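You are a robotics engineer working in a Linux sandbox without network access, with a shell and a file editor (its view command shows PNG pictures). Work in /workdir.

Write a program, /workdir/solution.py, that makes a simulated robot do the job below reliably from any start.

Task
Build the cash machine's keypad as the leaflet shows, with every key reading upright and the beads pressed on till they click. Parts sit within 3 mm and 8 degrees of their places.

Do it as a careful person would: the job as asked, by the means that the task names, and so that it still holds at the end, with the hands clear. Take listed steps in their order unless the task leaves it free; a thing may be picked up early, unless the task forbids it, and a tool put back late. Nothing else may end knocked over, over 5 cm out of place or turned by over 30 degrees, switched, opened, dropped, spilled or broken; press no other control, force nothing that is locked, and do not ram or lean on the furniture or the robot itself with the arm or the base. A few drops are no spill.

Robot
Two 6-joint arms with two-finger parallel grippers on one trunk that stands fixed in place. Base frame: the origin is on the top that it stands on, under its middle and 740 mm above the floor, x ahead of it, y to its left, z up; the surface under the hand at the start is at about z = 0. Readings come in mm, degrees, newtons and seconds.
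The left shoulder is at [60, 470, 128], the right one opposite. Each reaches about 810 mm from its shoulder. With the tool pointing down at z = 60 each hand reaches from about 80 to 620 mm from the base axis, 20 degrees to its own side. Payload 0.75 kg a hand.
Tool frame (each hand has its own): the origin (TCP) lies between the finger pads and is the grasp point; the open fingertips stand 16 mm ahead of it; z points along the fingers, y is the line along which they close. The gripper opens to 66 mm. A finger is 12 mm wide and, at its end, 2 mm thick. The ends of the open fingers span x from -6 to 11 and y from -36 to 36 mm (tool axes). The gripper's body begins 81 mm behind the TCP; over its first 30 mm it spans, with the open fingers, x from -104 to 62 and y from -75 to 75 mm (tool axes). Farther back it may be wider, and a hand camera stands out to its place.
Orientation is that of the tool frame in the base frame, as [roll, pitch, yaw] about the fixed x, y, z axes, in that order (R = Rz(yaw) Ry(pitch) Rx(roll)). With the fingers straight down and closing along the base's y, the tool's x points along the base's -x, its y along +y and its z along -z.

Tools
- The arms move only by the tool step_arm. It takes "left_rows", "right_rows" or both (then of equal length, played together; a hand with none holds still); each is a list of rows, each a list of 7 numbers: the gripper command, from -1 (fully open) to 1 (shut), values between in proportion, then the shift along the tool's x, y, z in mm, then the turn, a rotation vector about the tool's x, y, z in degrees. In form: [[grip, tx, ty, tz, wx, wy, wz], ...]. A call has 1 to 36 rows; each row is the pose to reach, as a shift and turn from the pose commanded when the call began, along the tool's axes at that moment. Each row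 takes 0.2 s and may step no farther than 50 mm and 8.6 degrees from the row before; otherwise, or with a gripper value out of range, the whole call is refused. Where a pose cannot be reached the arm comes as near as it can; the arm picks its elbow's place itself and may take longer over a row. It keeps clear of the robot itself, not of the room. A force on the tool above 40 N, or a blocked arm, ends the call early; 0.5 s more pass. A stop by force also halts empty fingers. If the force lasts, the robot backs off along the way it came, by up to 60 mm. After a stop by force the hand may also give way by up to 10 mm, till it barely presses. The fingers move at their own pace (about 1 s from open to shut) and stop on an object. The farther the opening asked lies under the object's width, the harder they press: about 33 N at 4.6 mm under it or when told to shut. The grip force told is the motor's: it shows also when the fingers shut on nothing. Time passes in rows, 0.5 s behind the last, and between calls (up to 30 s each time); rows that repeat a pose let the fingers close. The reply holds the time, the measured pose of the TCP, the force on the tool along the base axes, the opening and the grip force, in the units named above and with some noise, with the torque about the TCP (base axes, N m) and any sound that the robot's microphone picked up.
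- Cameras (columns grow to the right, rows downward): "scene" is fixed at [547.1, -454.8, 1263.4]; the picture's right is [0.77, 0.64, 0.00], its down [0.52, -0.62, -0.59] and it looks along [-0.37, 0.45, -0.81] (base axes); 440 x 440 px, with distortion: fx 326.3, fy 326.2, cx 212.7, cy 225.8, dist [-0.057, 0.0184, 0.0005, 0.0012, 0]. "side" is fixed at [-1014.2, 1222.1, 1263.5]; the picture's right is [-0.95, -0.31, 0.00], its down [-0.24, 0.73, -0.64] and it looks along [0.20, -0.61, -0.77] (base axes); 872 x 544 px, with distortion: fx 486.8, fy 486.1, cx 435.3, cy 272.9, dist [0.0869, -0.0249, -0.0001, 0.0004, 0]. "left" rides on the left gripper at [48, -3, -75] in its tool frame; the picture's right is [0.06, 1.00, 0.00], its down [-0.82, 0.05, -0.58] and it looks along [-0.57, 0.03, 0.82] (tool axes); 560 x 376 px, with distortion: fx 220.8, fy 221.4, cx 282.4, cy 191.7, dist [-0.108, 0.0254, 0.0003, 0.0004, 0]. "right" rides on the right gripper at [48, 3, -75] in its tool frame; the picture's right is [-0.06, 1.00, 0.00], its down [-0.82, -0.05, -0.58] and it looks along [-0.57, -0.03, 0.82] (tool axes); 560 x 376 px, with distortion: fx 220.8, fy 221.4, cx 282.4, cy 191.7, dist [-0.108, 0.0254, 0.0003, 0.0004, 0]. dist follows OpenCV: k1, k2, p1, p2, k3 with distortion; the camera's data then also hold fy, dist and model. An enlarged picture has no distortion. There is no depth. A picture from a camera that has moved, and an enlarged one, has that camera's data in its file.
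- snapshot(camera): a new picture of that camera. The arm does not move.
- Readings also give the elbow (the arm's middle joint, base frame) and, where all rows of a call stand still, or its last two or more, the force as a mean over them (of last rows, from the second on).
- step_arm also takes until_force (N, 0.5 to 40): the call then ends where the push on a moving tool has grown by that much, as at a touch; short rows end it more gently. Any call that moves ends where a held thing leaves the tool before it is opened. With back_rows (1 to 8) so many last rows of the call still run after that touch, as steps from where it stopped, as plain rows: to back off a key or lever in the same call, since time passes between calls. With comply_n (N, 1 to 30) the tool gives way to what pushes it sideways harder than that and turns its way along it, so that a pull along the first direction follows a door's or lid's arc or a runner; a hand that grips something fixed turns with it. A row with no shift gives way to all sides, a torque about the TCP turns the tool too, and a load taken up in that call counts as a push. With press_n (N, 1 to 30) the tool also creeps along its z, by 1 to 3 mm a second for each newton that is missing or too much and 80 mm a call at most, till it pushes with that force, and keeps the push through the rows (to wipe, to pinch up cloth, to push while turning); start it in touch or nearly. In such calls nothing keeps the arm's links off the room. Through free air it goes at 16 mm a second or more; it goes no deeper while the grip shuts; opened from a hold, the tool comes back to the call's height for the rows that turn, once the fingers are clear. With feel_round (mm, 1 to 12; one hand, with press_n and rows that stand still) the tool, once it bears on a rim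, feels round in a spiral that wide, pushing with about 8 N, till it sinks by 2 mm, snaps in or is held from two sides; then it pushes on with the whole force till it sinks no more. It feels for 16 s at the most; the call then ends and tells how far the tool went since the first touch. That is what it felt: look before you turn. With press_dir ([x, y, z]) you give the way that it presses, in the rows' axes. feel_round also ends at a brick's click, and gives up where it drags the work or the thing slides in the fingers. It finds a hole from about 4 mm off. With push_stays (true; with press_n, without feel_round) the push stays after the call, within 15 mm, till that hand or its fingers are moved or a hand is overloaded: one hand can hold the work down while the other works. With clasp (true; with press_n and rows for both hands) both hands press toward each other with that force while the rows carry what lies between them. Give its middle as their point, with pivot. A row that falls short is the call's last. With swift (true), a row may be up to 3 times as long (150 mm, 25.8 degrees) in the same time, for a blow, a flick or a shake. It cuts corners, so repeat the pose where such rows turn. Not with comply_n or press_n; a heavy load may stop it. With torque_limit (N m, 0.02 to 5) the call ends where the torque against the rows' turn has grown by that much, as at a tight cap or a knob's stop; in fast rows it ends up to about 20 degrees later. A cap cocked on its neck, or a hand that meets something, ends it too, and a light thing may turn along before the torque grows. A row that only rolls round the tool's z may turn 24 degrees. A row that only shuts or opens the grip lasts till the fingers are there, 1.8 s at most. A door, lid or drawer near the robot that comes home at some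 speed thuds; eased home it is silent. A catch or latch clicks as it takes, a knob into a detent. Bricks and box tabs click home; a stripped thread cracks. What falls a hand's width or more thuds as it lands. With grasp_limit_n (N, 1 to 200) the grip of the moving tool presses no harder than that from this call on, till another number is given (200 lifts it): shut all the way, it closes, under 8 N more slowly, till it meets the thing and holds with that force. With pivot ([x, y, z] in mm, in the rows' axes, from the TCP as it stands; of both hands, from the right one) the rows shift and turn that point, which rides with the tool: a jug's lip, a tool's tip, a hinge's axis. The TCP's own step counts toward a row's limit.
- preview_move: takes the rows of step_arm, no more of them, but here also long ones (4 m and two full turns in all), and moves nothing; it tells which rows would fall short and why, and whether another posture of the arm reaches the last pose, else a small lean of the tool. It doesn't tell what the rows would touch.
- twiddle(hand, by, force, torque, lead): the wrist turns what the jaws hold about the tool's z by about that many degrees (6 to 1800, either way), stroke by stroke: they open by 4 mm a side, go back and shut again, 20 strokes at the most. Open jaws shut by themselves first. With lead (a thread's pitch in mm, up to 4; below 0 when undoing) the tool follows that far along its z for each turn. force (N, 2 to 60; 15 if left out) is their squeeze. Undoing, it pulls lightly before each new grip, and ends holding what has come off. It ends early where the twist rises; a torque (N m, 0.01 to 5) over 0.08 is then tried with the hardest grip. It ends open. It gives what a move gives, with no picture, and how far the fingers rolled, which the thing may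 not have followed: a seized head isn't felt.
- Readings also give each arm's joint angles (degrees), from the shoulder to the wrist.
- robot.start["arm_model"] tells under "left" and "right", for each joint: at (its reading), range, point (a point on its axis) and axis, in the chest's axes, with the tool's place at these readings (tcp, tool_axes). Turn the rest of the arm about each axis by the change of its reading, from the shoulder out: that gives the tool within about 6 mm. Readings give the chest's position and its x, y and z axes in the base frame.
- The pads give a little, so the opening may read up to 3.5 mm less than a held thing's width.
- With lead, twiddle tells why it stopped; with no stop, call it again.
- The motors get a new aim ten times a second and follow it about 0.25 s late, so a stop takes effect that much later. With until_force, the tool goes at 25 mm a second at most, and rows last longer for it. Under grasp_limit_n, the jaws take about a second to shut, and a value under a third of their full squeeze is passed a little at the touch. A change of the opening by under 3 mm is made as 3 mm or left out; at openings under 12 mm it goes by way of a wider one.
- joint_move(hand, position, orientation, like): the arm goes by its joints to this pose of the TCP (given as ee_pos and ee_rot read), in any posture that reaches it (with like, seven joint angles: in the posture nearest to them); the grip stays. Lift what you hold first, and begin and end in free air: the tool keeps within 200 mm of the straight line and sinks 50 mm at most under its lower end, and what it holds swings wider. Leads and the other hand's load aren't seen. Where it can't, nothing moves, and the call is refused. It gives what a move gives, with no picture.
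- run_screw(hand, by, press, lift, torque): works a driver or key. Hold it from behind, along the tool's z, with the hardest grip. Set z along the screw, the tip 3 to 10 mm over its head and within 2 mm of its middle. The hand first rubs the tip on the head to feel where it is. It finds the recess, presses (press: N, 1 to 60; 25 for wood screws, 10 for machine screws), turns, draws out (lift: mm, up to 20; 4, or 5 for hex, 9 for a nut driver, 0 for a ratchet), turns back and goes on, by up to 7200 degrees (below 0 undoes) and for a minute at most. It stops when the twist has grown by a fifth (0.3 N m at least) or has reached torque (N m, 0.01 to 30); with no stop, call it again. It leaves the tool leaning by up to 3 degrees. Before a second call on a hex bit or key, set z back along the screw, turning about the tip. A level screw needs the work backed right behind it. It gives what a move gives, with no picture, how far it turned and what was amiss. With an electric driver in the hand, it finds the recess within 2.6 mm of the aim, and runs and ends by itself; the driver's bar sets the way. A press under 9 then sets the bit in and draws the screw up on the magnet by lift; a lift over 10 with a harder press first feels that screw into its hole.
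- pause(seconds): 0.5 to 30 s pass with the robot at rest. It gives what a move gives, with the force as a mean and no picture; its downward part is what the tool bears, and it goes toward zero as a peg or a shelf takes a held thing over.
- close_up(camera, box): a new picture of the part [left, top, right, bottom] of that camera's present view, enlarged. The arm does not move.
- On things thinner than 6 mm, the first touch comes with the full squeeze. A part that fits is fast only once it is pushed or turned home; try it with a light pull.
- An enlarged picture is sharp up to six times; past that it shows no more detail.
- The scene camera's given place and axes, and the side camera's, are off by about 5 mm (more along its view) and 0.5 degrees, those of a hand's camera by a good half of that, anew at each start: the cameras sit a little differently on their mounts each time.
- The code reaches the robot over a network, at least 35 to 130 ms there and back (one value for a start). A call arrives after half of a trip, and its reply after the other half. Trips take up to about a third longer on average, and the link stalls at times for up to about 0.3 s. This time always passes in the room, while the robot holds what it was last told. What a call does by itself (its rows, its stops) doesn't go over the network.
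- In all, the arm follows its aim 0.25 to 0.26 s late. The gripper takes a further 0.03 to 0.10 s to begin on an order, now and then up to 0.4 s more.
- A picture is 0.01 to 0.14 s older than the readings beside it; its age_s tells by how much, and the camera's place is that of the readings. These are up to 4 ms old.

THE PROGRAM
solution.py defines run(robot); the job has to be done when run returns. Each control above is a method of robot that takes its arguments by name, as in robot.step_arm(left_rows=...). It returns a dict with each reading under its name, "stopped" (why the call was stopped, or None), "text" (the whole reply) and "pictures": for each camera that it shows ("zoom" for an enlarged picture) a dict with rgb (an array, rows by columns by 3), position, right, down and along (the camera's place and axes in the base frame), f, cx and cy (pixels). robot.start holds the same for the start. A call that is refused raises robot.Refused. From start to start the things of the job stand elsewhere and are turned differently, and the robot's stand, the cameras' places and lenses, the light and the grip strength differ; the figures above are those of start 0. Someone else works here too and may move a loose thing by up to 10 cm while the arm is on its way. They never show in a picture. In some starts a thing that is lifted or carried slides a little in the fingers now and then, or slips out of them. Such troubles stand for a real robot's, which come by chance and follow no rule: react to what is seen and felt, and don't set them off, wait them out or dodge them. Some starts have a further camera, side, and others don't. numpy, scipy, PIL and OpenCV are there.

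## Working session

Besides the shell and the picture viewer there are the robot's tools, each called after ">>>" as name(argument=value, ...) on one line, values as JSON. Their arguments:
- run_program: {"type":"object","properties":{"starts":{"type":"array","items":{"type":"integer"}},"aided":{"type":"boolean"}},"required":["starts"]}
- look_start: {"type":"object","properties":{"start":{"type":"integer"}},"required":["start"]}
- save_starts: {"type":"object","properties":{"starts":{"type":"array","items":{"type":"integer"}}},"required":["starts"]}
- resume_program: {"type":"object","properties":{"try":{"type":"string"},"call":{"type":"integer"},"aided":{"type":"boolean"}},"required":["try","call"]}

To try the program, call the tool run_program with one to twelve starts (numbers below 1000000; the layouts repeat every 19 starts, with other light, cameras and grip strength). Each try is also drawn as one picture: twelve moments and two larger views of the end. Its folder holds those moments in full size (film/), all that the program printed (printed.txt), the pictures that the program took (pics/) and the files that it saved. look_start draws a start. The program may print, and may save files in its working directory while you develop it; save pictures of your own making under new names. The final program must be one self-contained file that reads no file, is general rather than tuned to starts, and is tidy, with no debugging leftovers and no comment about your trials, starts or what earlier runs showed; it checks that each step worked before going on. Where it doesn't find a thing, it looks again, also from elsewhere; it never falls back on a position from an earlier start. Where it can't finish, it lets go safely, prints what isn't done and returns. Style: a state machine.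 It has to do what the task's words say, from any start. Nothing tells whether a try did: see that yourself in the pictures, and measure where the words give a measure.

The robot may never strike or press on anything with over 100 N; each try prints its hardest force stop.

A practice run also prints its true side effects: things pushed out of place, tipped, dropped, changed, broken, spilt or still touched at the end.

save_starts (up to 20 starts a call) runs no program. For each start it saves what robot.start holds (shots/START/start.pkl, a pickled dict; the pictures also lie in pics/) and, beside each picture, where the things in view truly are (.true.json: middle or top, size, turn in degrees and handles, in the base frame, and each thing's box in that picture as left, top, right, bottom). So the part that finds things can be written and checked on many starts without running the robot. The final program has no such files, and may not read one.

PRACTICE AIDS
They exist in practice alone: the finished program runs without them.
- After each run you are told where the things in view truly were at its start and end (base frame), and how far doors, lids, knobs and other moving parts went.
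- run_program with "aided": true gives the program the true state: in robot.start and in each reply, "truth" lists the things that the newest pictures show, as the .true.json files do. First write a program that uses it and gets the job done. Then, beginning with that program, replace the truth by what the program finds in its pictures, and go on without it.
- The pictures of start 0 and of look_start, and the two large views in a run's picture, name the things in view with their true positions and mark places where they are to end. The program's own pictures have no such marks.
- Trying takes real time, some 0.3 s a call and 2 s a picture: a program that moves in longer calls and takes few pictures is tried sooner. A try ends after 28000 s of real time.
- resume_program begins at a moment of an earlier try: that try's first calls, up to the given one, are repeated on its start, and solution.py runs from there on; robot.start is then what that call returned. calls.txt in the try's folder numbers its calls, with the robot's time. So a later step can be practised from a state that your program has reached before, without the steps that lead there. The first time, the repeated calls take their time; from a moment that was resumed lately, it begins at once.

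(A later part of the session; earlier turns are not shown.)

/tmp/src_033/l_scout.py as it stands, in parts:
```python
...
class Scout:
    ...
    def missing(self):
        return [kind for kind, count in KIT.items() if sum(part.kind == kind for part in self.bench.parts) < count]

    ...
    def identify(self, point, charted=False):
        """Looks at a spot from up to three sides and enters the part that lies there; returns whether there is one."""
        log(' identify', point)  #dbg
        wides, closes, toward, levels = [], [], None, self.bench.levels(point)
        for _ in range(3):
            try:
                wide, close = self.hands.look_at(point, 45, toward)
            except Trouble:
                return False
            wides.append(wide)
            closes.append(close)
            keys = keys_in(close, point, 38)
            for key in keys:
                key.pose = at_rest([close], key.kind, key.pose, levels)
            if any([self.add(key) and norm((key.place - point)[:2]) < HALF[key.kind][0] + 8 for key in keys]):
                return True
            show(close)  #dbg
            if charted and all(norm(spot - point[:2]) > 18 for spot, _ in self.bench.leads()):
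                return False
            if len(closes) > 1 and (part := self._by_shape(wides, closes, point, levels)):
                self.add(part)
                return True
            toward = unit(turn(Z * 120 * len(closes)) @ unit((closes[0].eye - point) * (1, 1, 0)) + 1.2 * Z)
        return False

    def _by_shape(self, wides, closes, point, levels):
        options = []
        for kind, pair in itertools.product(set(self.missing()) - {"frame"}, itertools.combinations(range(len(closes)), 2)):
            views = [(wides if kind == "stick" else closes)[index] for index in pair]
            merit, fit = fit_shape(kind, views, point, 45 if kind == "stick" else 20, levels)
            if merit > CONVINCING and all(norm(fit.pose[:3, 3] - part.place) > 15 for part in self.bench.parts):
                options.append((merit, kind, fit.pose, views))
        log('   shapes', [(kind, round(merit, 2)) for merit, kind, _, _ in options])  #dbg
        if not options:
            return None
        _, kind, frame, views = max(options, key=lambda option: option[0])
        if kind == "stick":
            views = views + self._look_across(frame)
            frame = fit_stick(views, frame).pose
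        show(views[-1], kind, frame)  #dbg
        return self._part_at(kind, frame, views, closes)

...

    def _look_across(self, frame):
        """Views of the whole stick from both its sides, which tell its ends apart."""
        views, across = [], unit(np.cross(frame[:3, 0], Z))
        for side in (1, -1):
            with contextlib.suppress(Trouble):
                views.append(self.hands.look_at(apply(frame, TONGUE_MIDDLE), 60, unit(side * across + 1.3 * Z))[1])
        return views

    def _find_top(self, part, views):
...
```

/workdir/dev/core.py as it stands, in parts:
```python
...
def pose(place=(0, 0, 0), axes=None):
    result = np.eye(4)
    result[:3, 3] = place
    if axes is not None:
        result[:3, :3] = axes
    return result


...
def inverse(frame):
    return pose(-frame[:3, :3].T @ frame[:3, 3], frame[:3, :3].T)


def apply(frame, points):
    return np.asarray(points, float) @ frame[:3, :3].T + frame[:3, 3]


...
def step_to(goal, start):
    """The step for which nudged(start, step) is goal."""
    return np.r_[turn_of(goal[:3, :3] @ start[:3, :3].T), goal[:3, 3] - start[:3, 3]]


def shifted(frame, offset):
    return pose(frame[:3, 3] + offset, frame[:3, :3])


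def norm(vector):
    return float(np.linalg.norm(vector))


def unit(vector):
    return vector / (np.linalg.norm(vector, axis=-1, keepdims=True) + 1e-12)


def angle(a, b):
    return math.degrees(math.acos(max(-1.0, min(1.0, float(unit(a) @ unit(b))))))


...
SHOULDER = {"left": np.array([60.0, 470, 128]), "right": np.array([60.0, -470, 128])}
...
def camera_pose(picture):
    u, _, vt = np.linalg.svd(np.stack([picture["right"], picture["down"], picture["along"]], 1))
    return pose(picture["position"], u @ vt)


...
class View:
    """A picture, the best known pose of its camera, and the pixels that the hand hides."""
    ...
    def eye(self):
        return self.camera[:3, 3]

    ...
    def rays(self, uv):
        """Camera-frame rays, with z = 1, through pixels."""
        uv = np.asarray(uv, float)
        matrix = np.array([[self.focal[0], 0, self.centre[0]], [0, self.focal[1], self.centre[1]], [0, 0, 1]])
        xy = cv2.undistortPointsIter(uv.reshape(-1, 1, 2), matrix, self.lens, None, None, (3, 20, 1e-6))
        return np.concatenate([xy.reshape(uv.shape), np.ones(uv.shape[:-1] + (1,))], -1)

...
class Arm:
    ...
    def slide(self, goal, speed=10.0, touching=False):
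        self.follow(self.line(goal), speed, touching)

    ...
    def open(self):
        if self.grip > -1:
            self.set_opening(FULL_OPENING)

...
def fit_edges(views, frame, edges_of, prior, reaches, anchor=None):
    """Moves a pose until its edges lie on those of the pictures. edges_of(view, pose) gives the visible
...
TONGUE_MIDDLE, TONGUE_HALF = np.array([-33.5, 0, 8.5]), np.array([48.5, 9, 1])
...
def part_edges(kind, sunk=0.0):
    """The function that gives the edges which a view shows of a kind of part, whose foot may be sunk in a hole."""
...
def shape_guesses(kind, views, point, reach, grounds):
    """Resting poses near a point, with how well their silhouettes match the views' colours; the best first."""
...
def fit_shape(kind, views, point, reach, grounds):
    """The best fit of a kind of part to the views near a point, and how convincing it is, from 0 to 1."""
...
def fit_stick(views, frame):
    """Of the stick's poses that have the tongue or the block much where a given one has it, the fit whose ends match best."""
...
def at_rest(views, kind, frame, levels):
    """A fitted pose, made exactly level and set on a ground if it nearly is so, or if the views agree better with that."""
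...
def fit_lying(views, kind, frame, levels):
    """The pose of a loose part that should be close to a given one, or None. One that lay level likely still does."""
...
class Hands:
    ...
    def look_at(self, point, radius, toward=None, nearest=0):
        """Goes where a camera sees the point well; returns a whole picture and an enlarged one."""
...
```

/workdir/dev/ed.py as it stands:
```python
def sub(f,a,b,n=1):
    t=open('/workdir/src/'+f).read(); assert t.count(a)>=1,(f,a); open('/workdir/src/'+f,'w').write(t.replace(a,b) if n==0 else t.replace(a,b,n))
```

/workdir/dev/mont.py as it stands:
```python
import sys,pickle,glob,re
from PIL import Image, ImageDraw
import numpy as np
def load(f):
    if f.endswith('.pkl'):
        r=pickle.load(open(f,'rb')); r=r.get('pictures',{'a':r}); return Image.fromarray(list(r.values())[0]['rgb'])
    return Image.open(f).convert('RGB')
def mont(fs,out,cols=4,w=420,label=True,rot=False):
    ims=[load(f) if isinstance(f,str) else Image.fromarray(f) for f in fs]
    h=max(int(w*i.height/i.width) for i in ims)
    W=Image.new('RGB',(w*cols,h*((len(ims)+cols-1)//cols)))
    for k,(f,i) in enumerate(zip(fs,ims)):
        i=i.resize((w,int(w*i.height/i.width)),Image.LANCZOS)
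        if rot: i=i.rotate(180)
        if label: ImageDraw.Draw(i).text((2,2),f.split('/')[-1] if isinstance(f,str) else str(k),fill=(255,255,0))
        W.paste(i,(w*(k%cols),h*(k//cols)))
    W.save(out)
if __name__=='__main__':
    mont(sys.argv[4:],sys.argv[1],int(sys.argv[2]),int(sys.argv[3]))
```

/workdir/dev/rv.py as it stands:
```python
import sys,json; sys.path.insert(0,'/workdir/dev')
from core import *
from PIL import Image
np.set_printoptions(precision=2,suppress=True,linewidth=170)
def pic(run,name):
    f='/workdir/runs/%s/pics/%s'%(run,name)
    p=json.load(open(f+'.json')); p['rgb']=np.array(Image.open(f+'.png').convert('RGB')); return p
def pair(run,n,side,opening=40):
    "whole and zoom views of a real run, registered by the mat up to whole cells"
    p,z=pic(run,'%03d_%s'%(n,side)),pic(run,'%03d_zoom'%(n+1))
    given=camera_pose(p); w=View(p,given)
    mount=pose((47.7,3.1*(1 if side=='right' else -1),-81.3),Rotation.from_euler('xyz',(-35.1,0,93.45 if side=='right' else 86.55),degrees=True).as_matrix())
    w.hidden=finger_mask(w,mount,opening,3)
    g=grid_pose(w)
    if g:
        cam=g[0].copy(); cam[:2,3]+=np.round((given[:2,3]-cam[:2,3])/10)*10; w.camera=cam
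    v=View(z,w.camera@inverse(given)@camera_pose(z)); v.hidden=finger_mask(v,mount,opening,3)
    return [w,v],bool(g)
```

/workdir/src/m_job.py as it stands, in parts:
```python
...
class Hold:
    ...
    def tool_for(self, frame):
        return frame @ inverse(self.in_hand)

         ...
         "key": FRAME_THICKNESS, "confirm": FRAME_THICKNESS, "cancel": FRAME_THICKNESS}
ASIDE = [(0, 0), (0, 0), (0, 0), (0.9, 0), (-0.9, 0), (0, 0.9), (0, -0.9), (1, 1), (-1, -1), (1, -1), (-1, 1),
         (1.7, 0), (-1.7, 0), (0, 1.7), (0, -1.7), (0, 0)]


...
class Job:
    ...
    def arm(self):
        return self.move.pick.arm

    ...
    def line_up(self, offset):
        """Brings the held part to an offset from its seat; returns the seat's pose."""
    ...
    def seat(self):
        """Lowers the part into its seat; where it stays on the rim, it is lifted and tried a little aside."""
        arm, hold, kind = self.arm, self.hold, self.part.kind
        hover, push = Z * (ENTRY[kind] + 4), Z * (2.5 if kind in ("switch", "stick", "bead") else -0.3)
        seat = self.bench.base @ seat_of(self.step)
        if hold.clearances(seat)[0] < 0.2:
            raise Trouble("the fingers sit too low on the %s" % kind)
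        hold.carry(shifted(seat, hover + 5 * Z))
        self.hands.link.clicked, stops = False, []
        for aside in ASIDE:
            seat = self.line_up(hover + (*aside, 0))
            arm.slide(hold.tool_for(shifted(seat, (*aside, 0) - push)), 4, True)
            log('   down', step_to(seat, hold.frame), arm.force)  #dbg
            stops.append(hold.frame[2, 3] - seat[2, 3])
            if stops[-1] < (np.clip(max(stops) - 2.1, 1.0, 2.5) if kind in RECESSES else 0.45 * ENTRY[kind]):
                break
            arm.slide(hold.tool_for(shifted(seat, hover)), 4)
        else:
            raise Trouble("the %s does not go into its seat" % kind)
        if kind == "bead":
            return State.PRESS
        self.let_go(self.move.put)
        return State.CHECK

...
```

View /workdir/v/a.png

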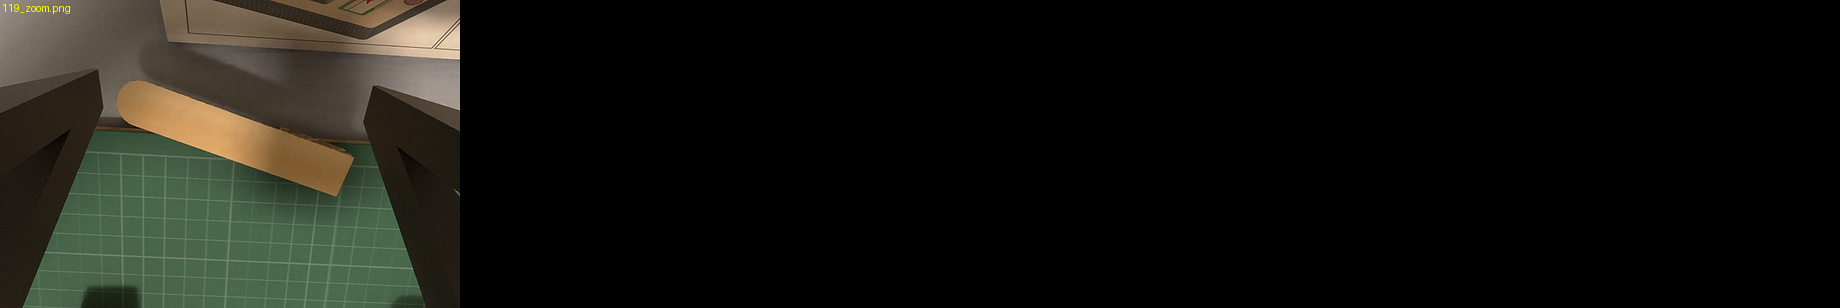

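```bash
cd /workdir/dev; cat > /tmp/t6.py <<'E'
import sys; sys.path.insert(0,'/workdir/dev')
from rv import *
import core,glob,os
core.log=lambda *a:print(*a); core.show=lambda *a,**k:None
run='033_start254'
fs=sorted(glob.glob('/workdir/runs/%s/pics/*_zoom.json'%run))
L=[]
for f in fs:
    n=int(os.path.basename(f).split('_')[0])
    if n>170: continue
    p=pic(run,'%03d_zoom'%n); v=View(p,camera_pose(p)); e=v.eye; a=v.rays(np.array(v.shape[::-1])/2.)@v.camera[:3,:3].T; t=e+a*(18-e[2])/a[2]
    if norm(t[:2]-(515,65))<45:
        side='left' if os.path.exists(f.replace('%03d_zoom'%n,'%03d_left'%(n-1))) else 'right'
        print(n,side,e,t); L.append((n-1,side))
V=[pair(run,n,s,66) for n,s in L]; print([ok for _,ok in V])
import pickle; pickle.dump((L,[v for v,_ in V]),open('/tmp/v254.pkl','wb'))
print(' '.join('runs/%s/pics/%03d_zoom.png'%(run,n+1) for n,s in L),file=open('/tmp/l.txt','w'))
E
python3 /tmp/t6.py; cd ..; python3 dev/mont.py v/a.png 4 460 $(cat /tmp/l.txt)
```

```text
114 left [408.9 115.3 142.3] [486.71  77.72  18.  ]
119 left [530.6  71.6 184. ] [494.56  76.9   18.  ]
[True, True]
```

View /workdir/v/a.png

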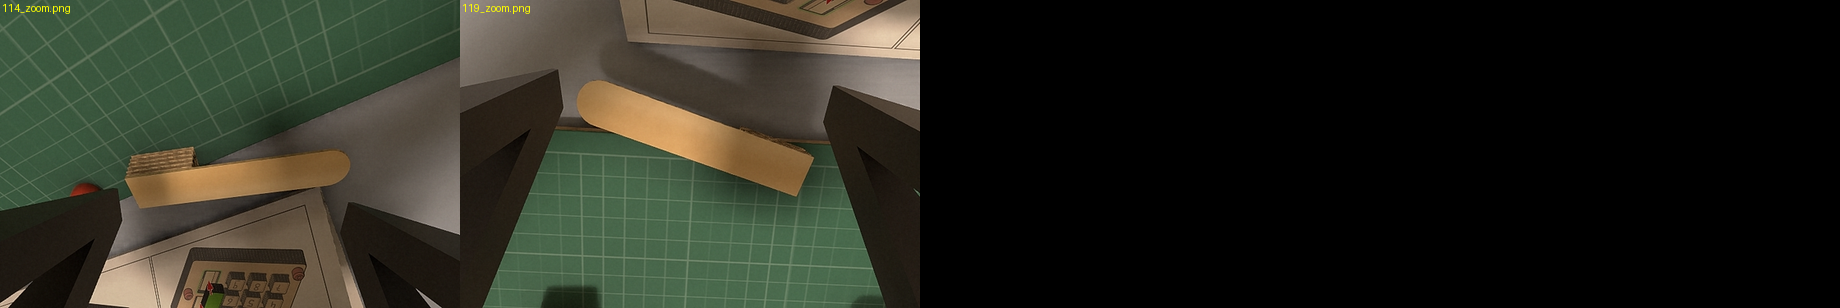

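```bash
cd /workdir/dev; ls ../runs/033_start254/pics/{09,10,11}*_zoom.png | xargs -n1 basename | tr '\n' ' '; cat > /tmp/t7.py <<'E'
import sys; sys.path.insert(0,'/workdir/dev')
from rv import *
import core,glob,os
core.log=lambda *a:print(*a); core.show=lambda *a,**k:None
run='033_start254'
ns=sorted(int(os.path.basename(f)[:3]) for f in glob.glob('/workdir/runs/%s/pics/*_zoom.json'%run))
i=ns.index(114)
V={}
for n in ns[i-3:i+2]:
    side='left' if os.path.exists('/workdir/runs/%s/pics/%03d_left.png'%(run,n-1)) else 'right'
    V[n],ok=pair(run,n-1,side,66); v=V[n][1]; a=v.rays(np.array(v.shape[::-1])/2.)@v.camera[:3,:3].T
    print(n,side,ok,v.eye,v.eye+a*(18-v.eye[2])/a[2])
k=list(V)
wides=[V[n][0] for n in k[1:3]]
merit,fit=fit_shape('stick',wides,np.array([492,70,18.]),45,[8,0]); print(merit,fit.pose[:3,3],fit.pose[:3,0],fit.pose[:3,2])
views=wides+[V[114][1],V[119][1]]
f=fit_stick(views,fit.pose); print(f.support,f.pose[:3,3],f.pose[:3,0],f.pose[:3,2])
fr=at_rest(views,'stick',f.pose,[8,0]); print(fr[:3,3],fr[:3,2])
for n,side,op in ((256,'right',32),(265,'right',17),(270,'right',17)):
    vs,ok=pair(run,n,side,op); print(n,ok,vs[0].eye,vs[0].camera[:3,2])
    if n==256:
        g=fit_lying(vs,'stick',fr,[8,0]); print(g[:3,3],g[:3,0],g[:3,2])
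        f=fit_stick(vs,g); print(f.support,f.pose[:3,3],f.pose[:3,0],f.pose[:3,2])
E
python3 /tmp/t7.py
```

```text
093_zoom.png 098_zoom.png 101_zoom.png 105_zoom.png 108_zoom.png 114_zoom.png 119_zoom.png 101 right True [495.92 -16.66 170.71] [491.64  -3.57  18.  ]
105 right True [478.29  -1.24 156.93] [490.43  31.91  18.  ]
108 right True [478.06  -1.23 158.3 ] [490.75  32.46  18.  ]
114 left True [413.04 113.79 147.29] [493.65  71.81  18.  ]
119 left True [534.44  75.95 187.18] [494.63  71.65  18.  ]
0.5072738409042359 [493.26  38.37  15.88] [-0.29 -0.96 -0.03] [-0.   -0.03  1.  ]
   stick [0.91, 0.4, 0.42, 0.43, 0.27, 0.41, 0.39]
0.9104783563444417 [493.24  38.23  14.99] [-0.29 -0.96 -0.  ] [ 0.01 -0.    1.  ]
[493.3   38.33  15.48] [0. 0. 1.]
256 True [488.02   9.15 153.43] [-0.05 -0.07 -1.  ]
   refit stick 0.9873817034700315 0.7372093023255814 0.9963365197181702 [ 0.   -0.    0.01 -0.03  0.08  0.  ]
[493.27  38.41  15.48] [-0.29 -0.96  0.  ] [0. 0. 1.]
   stick [1.0, 0.87, 0.39, 0.66, 0.34, 0.38, 0.9]
1.0 [493.36  38.4   15.78] [-0.29 -0.96 -0.01] [-0.01 -0.01  1.  ]
265 True [493.21  29.61 144.68] [-0.05 -0.07 -1.  ]
270 True [325.04  76.51 137.38] [-0.03 -0.14 -0.99]
```

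```bash
cd /workdir/dev; cat > /tmp/t8.py <<'E'
import sys; sys.path.insert(0,'/workdir/dev')
from rv import *
run='033_start254'
for n,side in ((256,'right'),(265,'right'),(270,'right'),(283,'left'),(287,'left'),(291,'left'),(306,'left'),(324,'left'),(328,'left'),(360,'right')):
    p=pic(run,'%03d_%s'%(n,side))
    mount=pose((48,3*(1 if side=='right' else -1),-75),Rotation.from_euler('xyz',(-35.1,0,93.45 if side=='right' else 86.55),degrees=True).as_matrix())
    t=camera_pose(p)@inverse(mount); print(n,side,t[:3,3],'z',t[:3,2],'y',t[:3,1],'lean',round(angle(t[:3,2],-Z)))
E
python3 /tmp/t8.py; grep -n "" ../runs/033_start254/calls.txt | sed -n 215,250p | awk '{printf "%s %s %s; ",$1,$2,$4}'
```

```text
256 right [480.96   1.96  67.31] z [ 0.12  0.49 -0.86] y [ 0.96 -0.28 -0.02] lean 30
265 right [485.95  22.18  58.86] z [ 0.12  0.48 -0.87] y [ 0.96 -0.28 -0.02] lean 30
270 right [318.94  63.69  51.91] z [-0.02  0.45 -0.89] y [ 1.    0.01 -0.02] lean 27
283 left [337.1   85.16  61.84] z [-0.46  0.05 -0.89] y [-0.04 -1.   -0.04] lean 28
287 left [346.87  84.7   58.4 ] z [-0.62  0.01 -0.78] y [-0.01 -1.   -0.01] lean 39
291 left [339.88  78.11  55.87] z [-0.59  0.13 -0.8 ] y [-0.11 -0.99 -0.08] lean 37
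306 left [341.82  79.23  48.53] z [-0.58  0.1  -0.81] y [0.09 0.99 0.06] lean 36
324 left [338.77  76.56  59.13] z [-0.63  0.11 -0.77] y [-0.13 -0.99 -0.03] lean 40
328 left [328.05  72.78  55.72] z [-0.56  0.18 -0.81] y [-0.25 -0.97 -0.05] lean 36
360 right [304.2   64.36  63.33] z [ 0.01  0.15 -0.99] y [-0.96  0.27  0.03] lean 8
215:215 296.8 close_up; 216:216 298.3 step_arm; 217:217 300.1 step_arm; 218:218 301.3 step_arm; 219:219 303.5 step_arm; 220:220 303.6 snapshot; 221:221 303.8 close_up; 222:222 305.4 step_arm; 223:223 308.5 step_arm; 224:224 308.6 snapshot; 225:225 308.8 close_up; 226:226 310.9 step_arm; 227:227 312.3 step_arm; 228:228 314.1 step_arm; 229:229 315.5 step_arm; 230:230 316.7 step_arm; 231:231 318.5 step_arm; 232:232 318.8 snapshot; 233:233 319.0 close_up; 234:234 320.8 step_arm; 235:235 323.7 step_arm; 236:236 325.2 step_arm; 237:237 325.3 snapshot; 238:238 325.5 close_up; 239:239 327.8 step_arm; 240:240 329.2 step_arm; 241:241 330.6 step_arm; 242:242 332.2 step_arm; 243:243 334.4 step_arm; 244:244 336.4 step_arm; 245:245 341.1 step_arm; 246:246 345.9 step_arm; 247:247 349.5 step_arm; 248:248 349.7 snapshot; 249:249 349.9 close_up; 250:250 351.9 step_arm; 
```

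```bash
cd /workdir/dev; cat >> /tmp/t7.py <<'E'
print('----')
import time
core.log=lambda *a:None
truth=fr
for pt in ([490.5,32,18.],[490.5,32,10.]):
  pt=np.array(pt)
  for score,frame in shape_guesses('stick',wides,pt,45,[8,0])[:12]:
    fit=fit_edges(wides,frame,part_edges('stick'),(6,6,8,3,3,1.5),(2.5,1.5,1.0,0.6))
    e=step_to(fit.pose,truth); t=time.time()
    f=fit_stick(views,fit.pose); e2=step_to(f.pose,truth)
    print('%.2f %.2f'%(score,score*fit.support),fit.pose[:3,3].round(),'z',fit.pose[:3,2].round(1),'rot %.0f'%norm(e[:3]),'-> %.2f rot %.0f mm %.0f'%(f.support,norm(e2[:3]),norm(e2[3:])),'%.1fs'%(time.time()-t))
E
python3 /tmp/t7.py | sed -n '/----/,$p'
```

```text
----
0.61 0.22 [495.  38.  20.] z [-0.9  0.3 -0.2] rot 174 -> 0.42 rot 180 mm 14 2.3s
0.59 0.35 [495.  39.  24.] z [-1.   0.3 -0.1] rot 178 -> 0.34 rot 178 mm 9 2.2s
0.58 0.33 [492.  39.  23.] z [ 1.  -0.3 -0. ] rot 174 -> 0.35 rot 174 mm 8 2.3s
0.57 0.20 [496.  44.   6.] z [-1.   0.2  0.1] rot 167 -> 0.29 rot 92 mm 77 2.1s
0.57 0.19 [495.  43.  14.] z [-1.   0.2 -0. ] rot 165 -> 0.22 rot 167 mm 4 2.3s
0.55 0.39 [494.  38.  18.] z [-1.   0.3  0.1] rot 84 -> 0.91 rot 0 mm 0 2.4s
0.54 0.42 [494.  37.  24.] z [-1.   0.3  0. ] rot 90 -> 0.41 rot 89 mm 12 2.3s
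0.54 0.15 [494.  41.  14.] z [ 0.9 -0.4 -0. ] rot 168 -> 0.21 rot 174 mm 19 2.0s
0.53 0.18 [495.  45.   5.] z [ 0.9 -0.4  0.1] rot 157 -> 0.20 rot 94 mm 67 2.0s
0.53 0.25 [492.  40.  21.] z [ 1.  -0.3 -0. ] rot 170 -> 0.35 rot 174 mm 4 1.9s
0.53 0.16 [494.  41.  15.] z [ 1.  -0.2  0.1] rot 173 -> 0.34 rot 179 mm 18 2.1s
0.53 0.16 [496.  43.   8.] z [-0.9  0.4 -0.1] rot 176 -> 0.19 rot 173 mm 1 2.2s
0.63 0.37 [494.  36.  21.] z [-0.9  0.3 -0.1] rot 173 -> 0.31 rot 173 mm 7 2.2s
0.59 0.30 [492.  38.  22.] z [ 1.  -0.3  0. ] rot 179 -> 0.42 rot 180 mm 14 2.2s
0.59 0.20 [495.  43.  14.] z [-1.   0.2 -0. ] rot 165 -> 0.22 rot 167 mm 4 1.8s
0.58 0.29 [493.  36.  22.] z [-1.   0.3  0.1] rot 180 -> 0.34 rot 177 mm 5 1.9s
0.57 0.16 [494.  41.  14.] z [ 0.9 -0.4 -0. ] rot 168 -> 0.21 rot 174 mm 19 1.9s
0.55 0.20 [496.  44.   6.] z [-1.   0.2  0.1] rot 167 -> 0.29 rot 92 mm 77 1.9s
0.55 0.38 [494.  38.  17.] z [-1.   0.3  0.1] rot 84 -> 0.90 rot 0 mm 0 1.9s
0.55 0.25 [492.  40.  22.] z [ 1.  -0.3  0. ] rot 171 -> 0.34 rot 173 mm 4 1.8s
0.55 0.43 [494.  37.  24.] z [-1.   0.3  0. ] rot 90 -> 0.42 rot 89 mm 12 1.9s
0.54 0.17 [494.  42.   6.] z [ 0.9 -0.4  0. ] rot 160 -> 0.19 rot 172 mm 7 1.9s
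0.53 0.14 [494.  38.  16.] z [-0.9  0.4 -0. ] rot 170 -> 0.19 rot 92 mm 83 2.0s
0.53 0.49 [493.  38.  16.] z [-0. -0.  1.] rot 2 -> 0.91 rot 0 mm 0 2.0s
```

```bash
cd /workdir/dev; cat > /tmp/e2.py <<'E'
from ed import sub
sub('l_scout.py','''        if kind == "stick":
            views = views + self._look_across(frame)
            frame = fit_stick(views, frame).pose
''','''        if kind == "stick":
            frame, views = self._look_across(frame, views, point, levels)
''')
sub('l_scout.py','''    def _look_across(self, frame):
        """Views of the whole stick from both its sides, which tell its ends apart."""
        views, across = [], unit(np.cross(frame[:3, 0], Z))
        for side in (1, -1):
            with contextlib.suppress(Trouble):
                views.append(self.hands.look_at(apply(frame, TONGUE_MIDDLE), 60, unit(side * across + 1.3 * Z))[1])
        return views
''','''    def _look_across(self, frame, views, point, levels):
        """Looks at the stick from both its sides, which tells its ends and faces apart; returns its pose and all views."""
        looks, across = [], unit(np.cross(frame[:3, 0], Z))
        for side in (1, -1):
            with contextlib.suppress(Trouble):
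                looks.append(self.hands.look_at(apply(frame, TONGUE_MIDDLE), 60, unit(side * across + 1.3 * Z)))
        wides, views = views[:1] + [wide for wide, _ in looks], views + [close for _, close in looks]
        fits = [fit_stick(views, frame)]
        if fits[0].support < 0.75 and (rival := fit_shape("stick", wides, point, 45, levels)[1]):
            fits.append(fit_stick(views, rival.pose))
        return max(fits, key=lambda fit: fit.support).pose, views
''')
sub('m_job.py','''ASIDE = [(0, 0), (0, 0), (0, 0), (0.9, 0), (-0.9, 0), (0, 0.9), (0, -0.9), (1, 1), (-1, -1), (1, -1), (-1, 1),
         (1.7, 0), (-1.7, 0), (0, 1.7), (0, -1.7), (0, 0)]
''','''# Where a part is tried, toward the shoulder and across from its seat. A hand that bears down creeps away from its shoulder.
ASIDE = [(0.4, 0), (0.4, 0), (1.2, 0), (0.6, 0.8), (0.6, -0.8), (-0.4, 0), (1.4, 0.8), (1.4, -0.8), (2, 0),
         (-0.3, 0.9), (-0.3, -0.9), (0.6, 1.6), (0.6, -1.6), (-1.2, 0), (1, 0), (0, 0)]
''')
sub('m_job.py','''        for aside in ASIDE:
            seat = self.line_up(hover + (*aside, 0))
            arm.slide(hold.tool_for(shifted(seat, (*aside, 0) - push)), 4, True)
''','''        inward = unit((SHOULDER[arm.side] - seat[:3, 3]) * (1, 1, 0))
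        for aside in np.array(ASIDE) @ [inward, np.cross(Z, inward)]:
            seat = self.line_up(hover + aside)
            arm.slide(hold.tool_for(shifted(seat, aside - push)), 4, True)
''')
E
PYTHONPATH=. python3 /tmp/e2.py; sh build.sh; python3 - <<'E'
src=open('/tmp/t7.py').read().split("print('----')")[0]
import io,contextlib
with contextlib.redirect_stdout(io.StringIO()): exec(src)
import time
core.log=lambda *a:None
for pt in ([490.5,32,18.],[490.5,32,10.],[500,80,18.]):
  for ws in ([V[114][0],V[119][0]],[V[114][0]],[V[119][0]]):
    t=time.time(); m,f=fit_shape('stick',wides[:1]+ws,np.array(pt),45,[8,0]); e=step_to(f.pose,fr)
    g=fit_stick(views,f.pose); e2=step_to(g.pose,fr)
    print(pt,len(ws),round(m,2),'rot %.0f mm %.0f -> %.2f rot %.0f mm %.0f  %.1fs'%(norm(e[:3]),norm(e[3:]),g.support,norm(e2[:3]),norm(e2[3:]),time.time()-t))
E
grep -h "^   stick \[" ../runs/03[024]_*/log.txt | awk '{gsub(/[][,]/,""); m=0; for(i=2;i<=NF;i++) if($i>m) m=$i; printf "%s ",m}'
```

```text
[490.5, 32, 18.0] 2 0.58 rot 0 mm 0 -> 0.91 rot 0 mm 0  4.5s
[490.5, 32, 18.0] 1 0.53 rot 1 mm 0 -> 0.92 rot 0 mm 0  3.8s
[490.5, 32, 18.0] 1 0.59 rot 1 mm 0 -> 0.91 rot 0 mm 0  3.7s
[490.5, 32, 10.0] 2 0.5 rot 0 mm 0 -> 0.91 rot 0 mm 0  4.4s
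[490.5, 32, 10.0] 1 0.5 rot 1 mm 0 -> 0.91 rot 0 mm 0  3.5s
[490.5, 32, 10.0] 1 0.56 rot 0 mm 0 -> 0.92 rot 0 mm 0  3.5s
[500, 80, 18.0] 2 0.59 rot 0 mm 0 -> 0.91 rot 0 mm 0  4.3s
[500, 80, 18.0] 1 0.54 rot 1 mm 0 -> 0.91 rot 0 mm 0  3.6s
[500, 80, 18.0] 1 0.6 rot 1 mm 0 -> 0.91 rot 0 mm 0  3.5s
0.95 0.62 0.92 0.87 0.86 0.95 0.93 0.74 0.74 0.74 0.86 0.85 0.98 0.81 0.87 0.83 0.83 0.83 0.9 0.96 0.93 0.88 0.8 0.74 0.48 0.48 0.69 0.81 0.88 0.86 0.88 0.86 0.96 0.79 0.85 0.9 0.95 0.83 0.96 0.9 0.96 0.8 0.82 0.84 0.88 0.86 0.76 0.92 0.87 0.81 
```

```bash
cd /workdir/dev; cat > /tmp/e3.py <<'E'
from ed import sub
sub('l_scout.py','''    def _by_shape(self, wides, closes, point, levels):
        options = []
        for kind, pair in itertools.product(set(self.missing()) - {"frame"}, itertools.combinations(range(len(closes)), 2)):
''','''    def _by_shape(self, wides, closes, point, levels):
        """The missing part that two of the views show best. Two from the same side count only as a last resort."""
        options, pairs = [], list(itertools.combinations(range(len(closes)), 2))
        apart = [(first, second) for first, second in pairs if angle(closes[first].eye - point, closes[second].eye - point) > 15]
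        for kind, pair in itertools.product(set(self.missing()) - {"frame"}, apart or pairs[2:]):
''')
sub('l_scout.py','''            if len(closes) > 1 and (part := self._by_shape(wides, closes, point, levels)):
''','''            if part := self._by_shape(wides, closes, point, levels):
''')
E
PYTHONPATH=. python3 /tmp/e3.py; sh build.sh; cd ..; cp dev/stub.py solution.py
```

```text
(no output)
```

>>> run_program(starts=[783,784,785,786,787,788,789,790,791,792,793,794])

```text
start 783: the simulator could not run this start; take another

start 784: the program ran to its end; ended at 1397 s after 915 calls; force stops 0; side effects: none; picture: runs/035_start784/film.png
truly, at the start (base frame, mm): push switch middle [384.0, -131.0, 16.0], turned -120.0 degrees; spring stick middle [450.0, 130.0, 15.0], turned -56.0 degrees; key frame middle [350.0, -315.0, 23.0], turned -90.0 degrees; number one key middle [400.0, 285.0, 19.0], turned -136.0 degrees; number three key middle [283.0, 167.0, 19.0], turned -7.0 degrees; number four key middle [153.0, 127.0, 15.0], turned 25.0 degrees; number five key middle [151.0, -300.0, 14.0], turned 10.0 degrees; number six key middle [237.0, 343.0, 15.0], turned -162.0 degrees; number seven key middle [210.0, -275.0, 19.0], turned -82.0 degrees; number eight key middle [156.0, 0.0, 15.0], turned -82.0 degrees; number nine key middle [300.0, 85.0, 19.0], turned 158.0 degrees; cancel key middle [243.0, 109.0, 19.0], turned -74.0 degrees; confirm key middle [188.0, -395.0, 19.0], turned 144.0 degrees; red bead middle [391.0, -184.0, 16.0], turned -122.0 degrees; red bead middle [457.0, -88.0, 8.0], turned -110.0 degrees; keypad base middle [280.0, -60.0, 29.0], turned -90.0 degrees
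truly, at the end (base frame, mm): spring stick middle [279.0, -116.0, 22.0], turned -90.0 degrees; key frame middle [280.0, -59.0, 35.0], turned -90.0 degrees; number one key middle [319.0, 7.0, 43.0], turned -90.0 degrees; number two key middle [319.0, -31.0, 43.0], turned -90.0 degrees; number three key middle [318.0, -68.0, 43.0], turned -90.0 degrees; number four key middle [281.0, 7.0, 43.0], turned -90.0 degrees; number five key middle [281.0, -30.0, 43.0], turned -90.0 degrees; number six key middle [281.0, -68.0, 43.0], turned -90.0 degrees; number seven key middle [243.0, 8.0, 43.0], turned -90.0 degrees; number eight key middle [242.0, -31.0, 43.0], turned -90.0 degrees; number nine key middle [242.0, -68.0, 43.0], turned -90.0 degrees; cancel key middle [311.0, -116.0, 41.0], turned -90.0 degrees; confirm key middle [255.0, -115.0, 41.0], turned -90.0 degrees; red bead middle [342.0, 31.0, 46.0], turned 22.0 degrees; red bead middle [218.0, 31.0, 46.0], turned 34.0 degrees; red bead middle [280.0, -151.0, 46.0], turned -156.0 degrees
The keypad is built.

start 785: the program ran to its end; ended at 1156 s after 820 calls; force stops 0; side effects: none; picture: runs/035_start785/film.png
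truly, at the start (base frame, mm): push switch middle [359.0, 163.0, 16.0], turned -92.0 degrees; spring stick middle [356.0, 215.0, 16.0], turned -90.0 degrees; key frame middle [350.0, -265.0, 23.0], turned -90.0 degrees; number one key middle [287.0, 374.0, 19.0], turned -84.0 degrees; number two key middle [154.0, -227.0, 15.0], turned -90.0 degrees; number three key middle [228.0, 391.0, 16.0], turned 155.0 degrees; number four key middle [151.0, 150.0, 15.0], turned -161.0 degrees; number five key middle [233.0, -278.0, 19.0], turned -60.0 degrees; number six key middle [149.0, 215.0, 14.0], turned -38.0 degrees; number seven key middle [122.0, -129.0, 11.0], turned -148.0 degrees; number eight key middle [364.0, 394.0, 15.0], turned 110.0 degrees; number nine key middle [290.0, 155.0, 19.0], turned -76.0 degrees; cancel key middle [438.0, 353.0, 19.0], turned 101.0 degrees; confirm key middle [190.0, -362.0, 19.0], turned -140.0 degrees; red bead middle [441.0, 187.0, 16.0], turned 174.0 degrees; red bead middle [444.0, -8.0, 16.0], turned -30.0 degrees
truly, at the end (base frame, mm): push switch middle [248.0, -66.0, 22.0], turned -90.0 degrees; spring stick middle [279.0, -66.0, 22.0], turned -90.0 degrees; key frame middle [281.0, -10.0, 35.0], turned -90.0 degrees; number one key middle [320.0, 57.0, 43.0], turned -90.0 degrees; number two key middle [319.0, 19.0, 43.0], turned -90.0 degrees; number three key middle [319.0, -19.0, 43.0], turned -90.0 degrees; number four key middle [281.0, 56.0, 43.0], turned -90.0 degrees; number five key middle [282.0, 19.0, 43.0], turned -91.0 degrees; number six key middle [281.0, -19.0, 43.0], turned -90.0 degrees; number seven key middle [244.0, 56.0, 43.0], turned -91.0 degrees; number eight key middle [244.0, 19.0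, 43.0], turned -90.0 degrees; number nine key middle [244.0, -20.0, 43.0], turned -90.0 degrees; cancel key middle [312.0, -65.0, 41.0], turned -90.0 degrees; confirm key middle [256.0, -65.0, 41.0], turned -90.0 degrees; red bead middle [343.0, 80.0, 46.0], turned 68.0 degrees; red bead middle [280.0, -102.0, 46.0], turned -65.0 degrees
The keypad is built.

start 786: the simulator could not run this start; take another

start 787: the simulator could not run this start; take another

start 788: the program ran to its end; ended at 1188 s after 817 calls; force stops 0; side effects: none; picture: runs/035_start788/film.png
truly, at the start (base frame, mm): push switch middle [492.0, 29.0, 16.0], turned 20.0 degrees; spring stick middle [406.0, 115.0, 16.0], turned -90.0 degrees; key frame middle [400.0, -365.0, 23.0], turned -90.0 degrees; number one key middle [428.0, 270.0, 19.0], turned -127.0 degrees; number two key middle [173.0, -218.0, 11.0], turned 51.0 degrees; number three key middle [347.0, 291.0, 15.0], turned 2.0 degrees; number four key middle [403.0, 160.0, 19.0], turned 43.0 degrees; number five key middle [206.0, -475.0, 16.0], turned -137.0 degrees; number six key middle [228.0, 179.0, 19.0], turned -180.0 degrees; number seven key middle [108.0, -196.0, 11.0], turned -108.0 degrees; number eight key middle [477.0, 204.0, 19.0], turned 3.0 degrees; number nine key middle [424.0, 56.0, 19.0], turned 89.0 degrees; cancel key middle [259.0, 246.0, 19.0], turned 146.0 degrees; confirm key middle [260.0, -359.0, 19.0], turned -136.0 degrees; red bead middle [469.0, 66.0, 16.0], turned 82.0 degrees; red bead middle [388.0, 21.0, 16.0], turned -14.0 degrees
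truly, at the end (base frame, mm): push switch middle [299.0, -166.0, 22.0], turned -90.0 degrees; spring stick middle [329.0, -165.0, 22.0], turned -90.0 degrees; key frame middle [331.0, -109.0, 35.0], turned -90.0 degrees; number one key middle [369.0, -43.0, 43.0], turned -90.0 degrees; number two key middle [369.0, -81.0, 43.0], turned -90.0 degrees; number three key middle [369.0, -119.0, 43.0], turned -90.0 degrees; number four key middle [331.0, -43.0, 43.0], turned -90.0 degrees; number five key middle [331.0, -81.0, 43.0], turned -90.0 degrees; number six key middle [331.0, -119.0, 43.0], turned -90.0 degrees; number seven key middle [293.0, -43.0, 43.0], turned -90.0 degrees; number eight key middle [294.0, -81.0, 43.0], turned -90.0 degrees; number nine key middle [293.0, -118.0, 43.0], turned -90.0 degrees; cancel key middle [362.0, -165.0, 41.0], turned -90.0 degrees; confirm key middle [306.0, -164.0, 41.0], turned -90.0 degrees; red bead middle [330.0, -201.0, 46.0], turned 146.0 degrees; red bead middle [269.0, -19.0, 46.0], turned -23.0 degrees
The keypad is built.

start 789: the program ran to its end; ended at 1157 s after 828 calls; force stops 0; side effects: none; picture: runs/035_start789/film.png
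truly, at the start (base frame, mm): push switch middle [513.0, 101.0, 10.0], turned -106.0 degrees; spring stick middle [442.0, 194.0, 16.0], turned -96.0 degrees; key frame middle [400.0, -215.0, 23.0], turned -90.0 degrees; number one key middle [367.0, 425.0, 19.0], turned 176.0 degrees; number two key middle [282.0, -128.0, 19.0], turned 68.0 degrees; number three key middle [273.0, 183.0, 19.0], turned 38.0 degrees; number four key middle [306.0, 293.0, 19.0], turned 24.0 degrees; number five key middle [202.0, -221.0, 14.0], turned -95.0 degrees; number six key middle [312.0, 379.0, 19.0], turned 99.0 degrees; number seven key middle [150.0, -1.0, 11.0], turned -28.0 degrees; number eight key middle [221.0, 319.0, 19.0], turned -53.0 degrees; number nine key middle [520.0, 28.0, 13.0], turned -8.0 degrees; cancel key middle [254.0, 405.0, 19.0], turned 147.0 degrees; confirm key middle [248.0, -317.0, 19.0], turned -128.0 degrees; red bead middle [433.0, -81.0, 16.0], turned 135.0 degrees; red bead middle [504.0, -134.0, 8.0], turned -3.0 degrees
truly, at the end (base frame, mm): push switch middle [298.0, -16.0, 22.0], turned 0.0 degrees; spring stick middle [328.0, -17.0, 22.0], turned -90.0 degrees; key frame middle [331.0, 41.0, 35.0], turned -90.0 degrees; number one key middle [369.0, 107.0, 43.0], turned -90.0 degrees; number two key middle [369.0, 69.0, 43.0], turned -91.0 degrees; number three key middle [369.0, 31.0, 43.0], turned -90.0 degrees; number four key middle [331.0, 107.0, 43.0], turned -90.0 degrees; number five key middle [331.0, 69.0, 43.0], turned -90.0 degrees; number six key middle [330.0, 31.0, 43.0], turned -90.0 degrees; number seven key middle [293.0, 108.0, 43.0], turned -90.0 degrees; number eight key middle [293.0, 69.0, 43.0],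 turned -90.0 degrees; number nine key middle [293.0, 31.0, 43.0], turned -90.0 degrees; cancel key middle [361.0, -15.0, 41.0], turned -91.0 degrees; confirm key middle [306.0, -16.0, 41.0], turned -90.0 degrees; red bead middle [268.0, 130.0, 46.0], turned 116.0 degrees; red bead middle [330.0, -52.0, 46.0], turned 71.0 degrees
The keypad is built.

start 790: the program ran to its end; ended at 1102 s after 757 calls; force stops 0; side effects: none; picture: runs/035_start790/film.png
truly, at the start (base frame, mm): push switch middle [388.0, -172.0, 16.0], turned -164.0 degrees; spring stick middle [358.0, 148.0, 16.0], turned -90.0 degrees; key frame middle [350.0, -315.0, 23.0], turned -90.0 degrees; number one key middle [280.0, 322.0, 19.0], turned -66.0 degrees; number two key middle [89.0, -213.0, 11.0], turned 88.0 degrees; number three key middle [420.0, 252.0, 19.0], turned 95.0 degrees; number four key middle [190.0, 296.0, 19.0], turned 158.0 degrees; number five key middle [220.0, -431.0, 19.0], turned 153.0 degrees; number six key middle [190.0, 175.0, 19.0], turned 37.0 degrees; number seven key middle [239.0, -252.0, 19.0], turned 133.0 degrees; number eight key middle [311.0, 201.0, 19.0], turned -70.0 degrees; number nine key middle [427.0, 51.0, 19.0], turned 11.0 degrees; cancel key middle [260.0, 172.0, 19.0], turned -21.0 degrees; confirm key middle [155.0, -348.0, 16.0], turned -159.0 degrees; red bead middle [466.0, -95.0, 8.0], turned 73.0 degrees; red bead middle [457.0, -133.0, 8.0], turned 66.0 degrees
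truly, at the end (base frame, mm): push switch middle [249.0, -115.0, 22.0], turned 179.0 degrees; spring stick middle [279.0, -115.0, 22.0], turned -90.0 degrees; key frame middle [280.0, -60.0, 35.0], turned -90.0 degrees; number one key middle [319.0, 7.0, 43.0], turned -90.0 degrees; number two key middle [319.0, -32.0, 43.0], turned -90.0 degrees; number three key middle [319.0, -70.0, 43.0], turned -90.0 degrees; number four key middle [281.0, 7.0, 43.0], turned -90.0 degrees; number five key middle [281.0, -32.0, 43.0], turned -90.0 degrees; number six key middle [280.0, -69.0, 43.0], turned -90.0 degrees; number seven key middle [243.0, 7.0, 43.0], turned -90.0 degrees; number eight key middle [243.0, -31.0, 43.0], turned -90.0 degrees; number nine key middle [242.0, -69.0, 43.0], turned -90.0 degrees; cancel key middle [310.0, -117.0, 41.0], turned -90.0 degrees; confirm key middle [255.0, -116.0, 41.0], turned -90.0 degrees; red bead middle [280.0, -151.0, 46.0], turned 174.0 degrees; red bead middle [218.0, 31.0, 46.0], turned -143.0 degrees
The keypad is built.

start 791: the program ran to its end; ended at 1197 s after 809 calls; force stops 0; side effects: none; picture: runs/035_start791/film.png
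truly, at the start (base frame, mm): push switch middle [474.0, -188.0, 16.0], turned 159.0 degrees; spring stick middle [406.0, 115.0, 16.0], turned -90.0 degrees; key frame middle [400.0, -365.0, 23.0], turned -90.0 degrees; number one key middle [502.0, 167.0, 16.0], turned -32.0 degrees; number two key middle [128.0, -173.0, 11.0], turned -97.0 degrees; number three key middle [271.0, 251.0, 19.0], turned -174.0 degrees; number four key middle [351.0, 154.0, 19.0], turned 82.0 degrees; number five key middle [194.0, -466.0, 13.0], turned -87.0 degrees; number six key middle [441.0, 276.0, 19.0], turned 6.0 degrees; number seven key middle [205.0, -332.0, 15.0], turned 60.0 degrees; number eight key middle [277.0, 58.0, 19.0], turned -147.0 degrees; number nine key middle [355.0, 67.0, 19.0], turned -164.0 degrees; cancel key middle [322.0, 234.0, 19.0], turned -162.0 degrees; confirm key middle [265.0, -336.0, 19.0], turned -179.0 degrees; red bead middle [484.0, 67.0, 16.0], turned -89.0 degrees; red bead middle [451.0, 57.0, 16.0], turned 46.0 degrees
truly, at the end (base frame, mm): push switch middle [298.0, -165.0, 22.0], turned 90.0 degrees; spring stick middle [329.0, -165.0, 22.0], turned -90.0 degrees; key frame middle [331.0, -110.0, 35.0], turned -90.0 degrees; number one key middle [368.0, -44.0, 43.0], turned -90.0 degrees; number two key middle [368.0, -82.0, 43.0], turned -90.0 degrees; number three key middle [369.0, -120.0, 43.0], turned -90.0 degrees; number four key middle [330.0, -44.0, 43.0], turned -90.0 degrees; number five key middle [330.0, -83.0, 43.0], turned -90.0 degrees; number six key middle [330.0, -121.0, 43.0], turned -90.0 degrees; number seven key middle [293.0, -44.0, 43.0], turned -90.0 degrees; number eight key middle [292.0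, -82.0, 43.0], turned -90.0 degrees; number nine key middle [293.0, -119.0, 43.0], turned -90.0 degrees; cancel key middle [362.0, -165.0, 41.0], turned -90.0 degrees; confirm key middle [306.0, -166.0, 41.0], turned -90.0 degrees; red bead middle [330.0, -201.0, 46.0], turned 69.0 degrees; red bead middle [392.0, -19.0, 46.0], turned 50.0 degrees
The keypad is built.

start 792: the program ran to its end; ended at 1549 s after 1099 calls; force stops 0; side effects: none; picture: runs/035_start792/film.png
truly, at the start (base frame, mm): push switch middle [354.0, 42.0, 16.0], turned -174.0 degrees; spring stick middle [407.0, 115.0, 16.0], turned -90.0 degrees; key frame middle [400.0, -365.0, 23.0], turned -90.0 degrees; number one key middle [314.0, 291.0, 15.0], turned 34.0 degrees; number two key middle [160.0, -334.0, 11.0], turned 56.0 degrees; number three key middle [326.0, 126.0, 19.0], turned 179.0 degrees; number four key middle [505.0, 212.0, 16.0], turned 52.0 degrees; number five key middle [199.0, -472.0, 11.0], turned -87.0 degrees; number six key middle [432.0, 253.0, 19.0], turned -140.0 degrees; number seven key middle [200.0, -213.0, 14.0], turned 51.0 degrees; number eight key middle [233.0, 145.0, 19.0], turned -86.0 degrees; number nine key middle [479.0, 24.0, 19.0], turned 59.0 degrees; cancel key middle [339.0, 189.0, 19.0], turned -118.0 degrees; confirm key middle [210.0, -428.0, 17.0], turned -87.0 degrees; red bead middle [509.0, -63.0, 8.0], turned 95.0 degrees; red bead middle [510.0, -160.0, 8.0], turned -178.0 degrees
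truly, at the end (base frame, mm): push switch middle [298.0, -167.0, 22.0], turned 90.0 degrees; spring stick middle [329.0, -166.0, 22.0], turned -90.0 degrees; key frame middle [329.0, -111.0, 35.0], turned -90.0 degrees; number one key middle [368.0, -45.0, 43.0], turned -90.0 degrees; number two key middle [367.0, -83.0, 43.0], turned -90.0 degrees; number three key middle [367.0, -121.0, 43.0], turned -91.0 degrees; number four key middle [329.0, -45.0, 43.0], turned -90.0 degrees; number five key middle [329.0, -84.0, 43.0], turned -90.0 degrees; number six key middle [329.0, -122.0, 43.0], turned -90.0 degrees; number seven key middle [291.0, -46.0, 43.0], turned -90.0 degrees; number eight key middle [291.0, -84.0, 43.0], turned -90.0 degrees; number nine key middle [292.0, -121.0, 43.0], turned -90.0 degrees; cancel key middle [360.0, -167.0, 41.0], turned -90.0 degrees; confirm key middle [304.0, -168.0, 41.0], turned -90.0 degrees; red bead middle [330.0, -202.0, 46.0], turned 68.0 degrees; red bead middle [268.0, -20.0, 46.0], turned 97.0 degrees
The keypad is built.

start 793: the program ran to its end; ended at 1525 s after 1001 calls; force stops 0; side effects: none; picture: runs/035_start793/film.png
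truly, at the start (base frame, mm): push switch middle [403.0, 34.0, 16.0], turned -155.0 degrees; spring stick middle [469.0, 137.0, 16.0], turned -177.0 degrees; key frame middle [400.0, -365.0, 23.0], turned -90.0 degrees; number one key middle [325.0, 74.0, 19.0], turned -177.0 degrees; number two key middle [131.0, -216.0, 11.0], turned -38.0 degrees; number three key middle [410.0, 183.0, 19.0], turned 103.0 degrees; number four key middle [220.0, 79.0, 19.0], turned 23.0 degrees; number five key middle [246.0, -455.0, 19.0], turned 132.0 degrees; number six key middle [189.0, 118.0, 13.0], turned 20.0 degrees; number seven key middle [292.0, -252.0, 19.0], turned 127.0 degrees; number eight key middle [198.0, 171.0, 14.0], turned 117.0 degrees; number nine key middle [441.0, -159.0, 19.0], turned -96.0 degrees; cancel key middle [458.0, 287.0, 17.0], turned -179.0 degrees; confirm key middle [207.0, -356.0, 17.0], turned 147.0 degrees; red bead middle [508.0, -51.0, 8.0], turned -86.0 degrees; red bead middle [486.0, 29.0, 16.0], turned 72.0 degrees
truly, at the end (base frame, mm): push switch middle [299.0, -166.0, 22.0], turned -180.0 degrees; spring stick middle [329.0, -166.0, 22.0], turned -90.0 degrees; key frame middle [330.0, -111.0, 35.0], turned -90.0 degrees; number one key middle [368.0, -44.0, 43.0], turned -90.0 degrees; number two key middle [368.0, -82.0, 43.0], turned -90.0 degrees; number three key middle [368.0, -120.0, 43.0], turned -90.0 degrees; number four key middle [330.0, -44.0, 43.0], turned -90.0 degrees; number five key middle [330.0, -83.0, 43.0], turned -90.0 degrees; number six key middle [330.0, -121.0, 43.0], turned -90.0 degrees; number seven key middle [291.0, -46.0, 43.0], turned -90.0 degrees; number eight key middle [291.0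, -83.0, 43.0], turned -90.0 degrees; number nine key middle [291.0, -121.0, 43.0], turned -90.0 degrees; cancel key middle [360.0, -167.0, 41.0], turned -90.0 degrees; confirm key middle [304.0, -167.0, 41.0], turned -90.0 degrees; red bead middle [331.0, -202.0, 46.0], turned -66.0 degrees; red bead middle [268.0, -20.0, 46.0], turned 6.0 degrees
Trouble at frame: a move of the right arm was cut short
The keypad is built.

start 794: the program ran to its end; ended at 1280 s after 885 calls; force stops 0; side effects: none; picture: runs/035_start794/film.png
truly, at the start (base frame, mm): push switch middle [508.0, 143.0, 11.0], turned -72.0 degrees; spring stick middle [406.0, 165.0, 16.0], turned -90.0 degrees; key frame middle [400.0, -315.0, 23.0], turned -90.0 degrees; number one key middle [441.0, 303.0, 19.0], turned -90.0 degrees; number two key middle [149.0, -125.0, 11.0], turned -19.0 degrees; number three key middle [228.0, 251.0, 19.0], turned 129.0 degrees; number four key middle [389.0, 298.0, 19.0], turned 102.0 degrees; number five key middle [327.0, -445.0, 19.0], turned 167.0 degrees; number six key middle [297.0, 323.0, 19.0], turned -146.0 degrees; number seven key middle [201.0, -155.0, 11.0], turned 90.0 degrees; number eight key middle [219.0, 79.0, 19.0], turned 60.0 degrees; number nine key middle [451.0, 117.0, 19.0], turned 109.0 degrees; cancel key middle [298.0, 231.0, 19.0], turned 130.0 degrees; confirm key middle [199.0, -373.0, 16.0], turned -72.0 degrees; red bead middle [430.0, 51.0, 16.0], turned 122.0 degrees; red bead middle [446.0, -88.0, 16.0], turned -149.0 degrees
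truly, at the end (base frame, mm): push switch middle [298.0, -116.0, 22.0], turned -180.0 degrees; spring stick middle [328.0, -116.0, 22.0], turned -90.0 degrees; key frame middle [330.0, -59.0, 35.0], turned -90.0 degrees; number one key middle [368.0, 7.0, 43.0], turned -90.0 degrees; number two key middle [368.0, -31.0, 43.0], turned -90.0 degrees; number three key middle [368.0, -69.0, 43.0], turned -90.0 degrees; number four key middle [330.0, 7.0, 43.0], turned -90.0 degrees; number five key middle [330.0, -31.0, 43.0], turned -90.0 degrees; number six key middle [330.0, -69.0, 43.0], turned -90.0 degrees; number seven key middle [292.0, 8.0, 43.0], turned -90.0 degrees; number eight key middle [292.0, -30.0, 43.0], turned -90.0 degrees; number nine key middle [291.0, -68.0, 43.0], turned -90.0 degrees; cancel key middle [361.0, -115.0, 41.0], turned -89.0 degrees; confirm key middle [305.0, -115.0, 41.0], turned -90.0 degrees; red bead middle [392.0, 31.0, 46.0], turned -64.0 degrees; red bead middle [268.0, 31.0, 46.0], turned -21.0 degrees
Trouble at switch: the fingers sit too low on the switch
Trouble at stick: the fingers sit too low on the stick
The keypad is built.
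```

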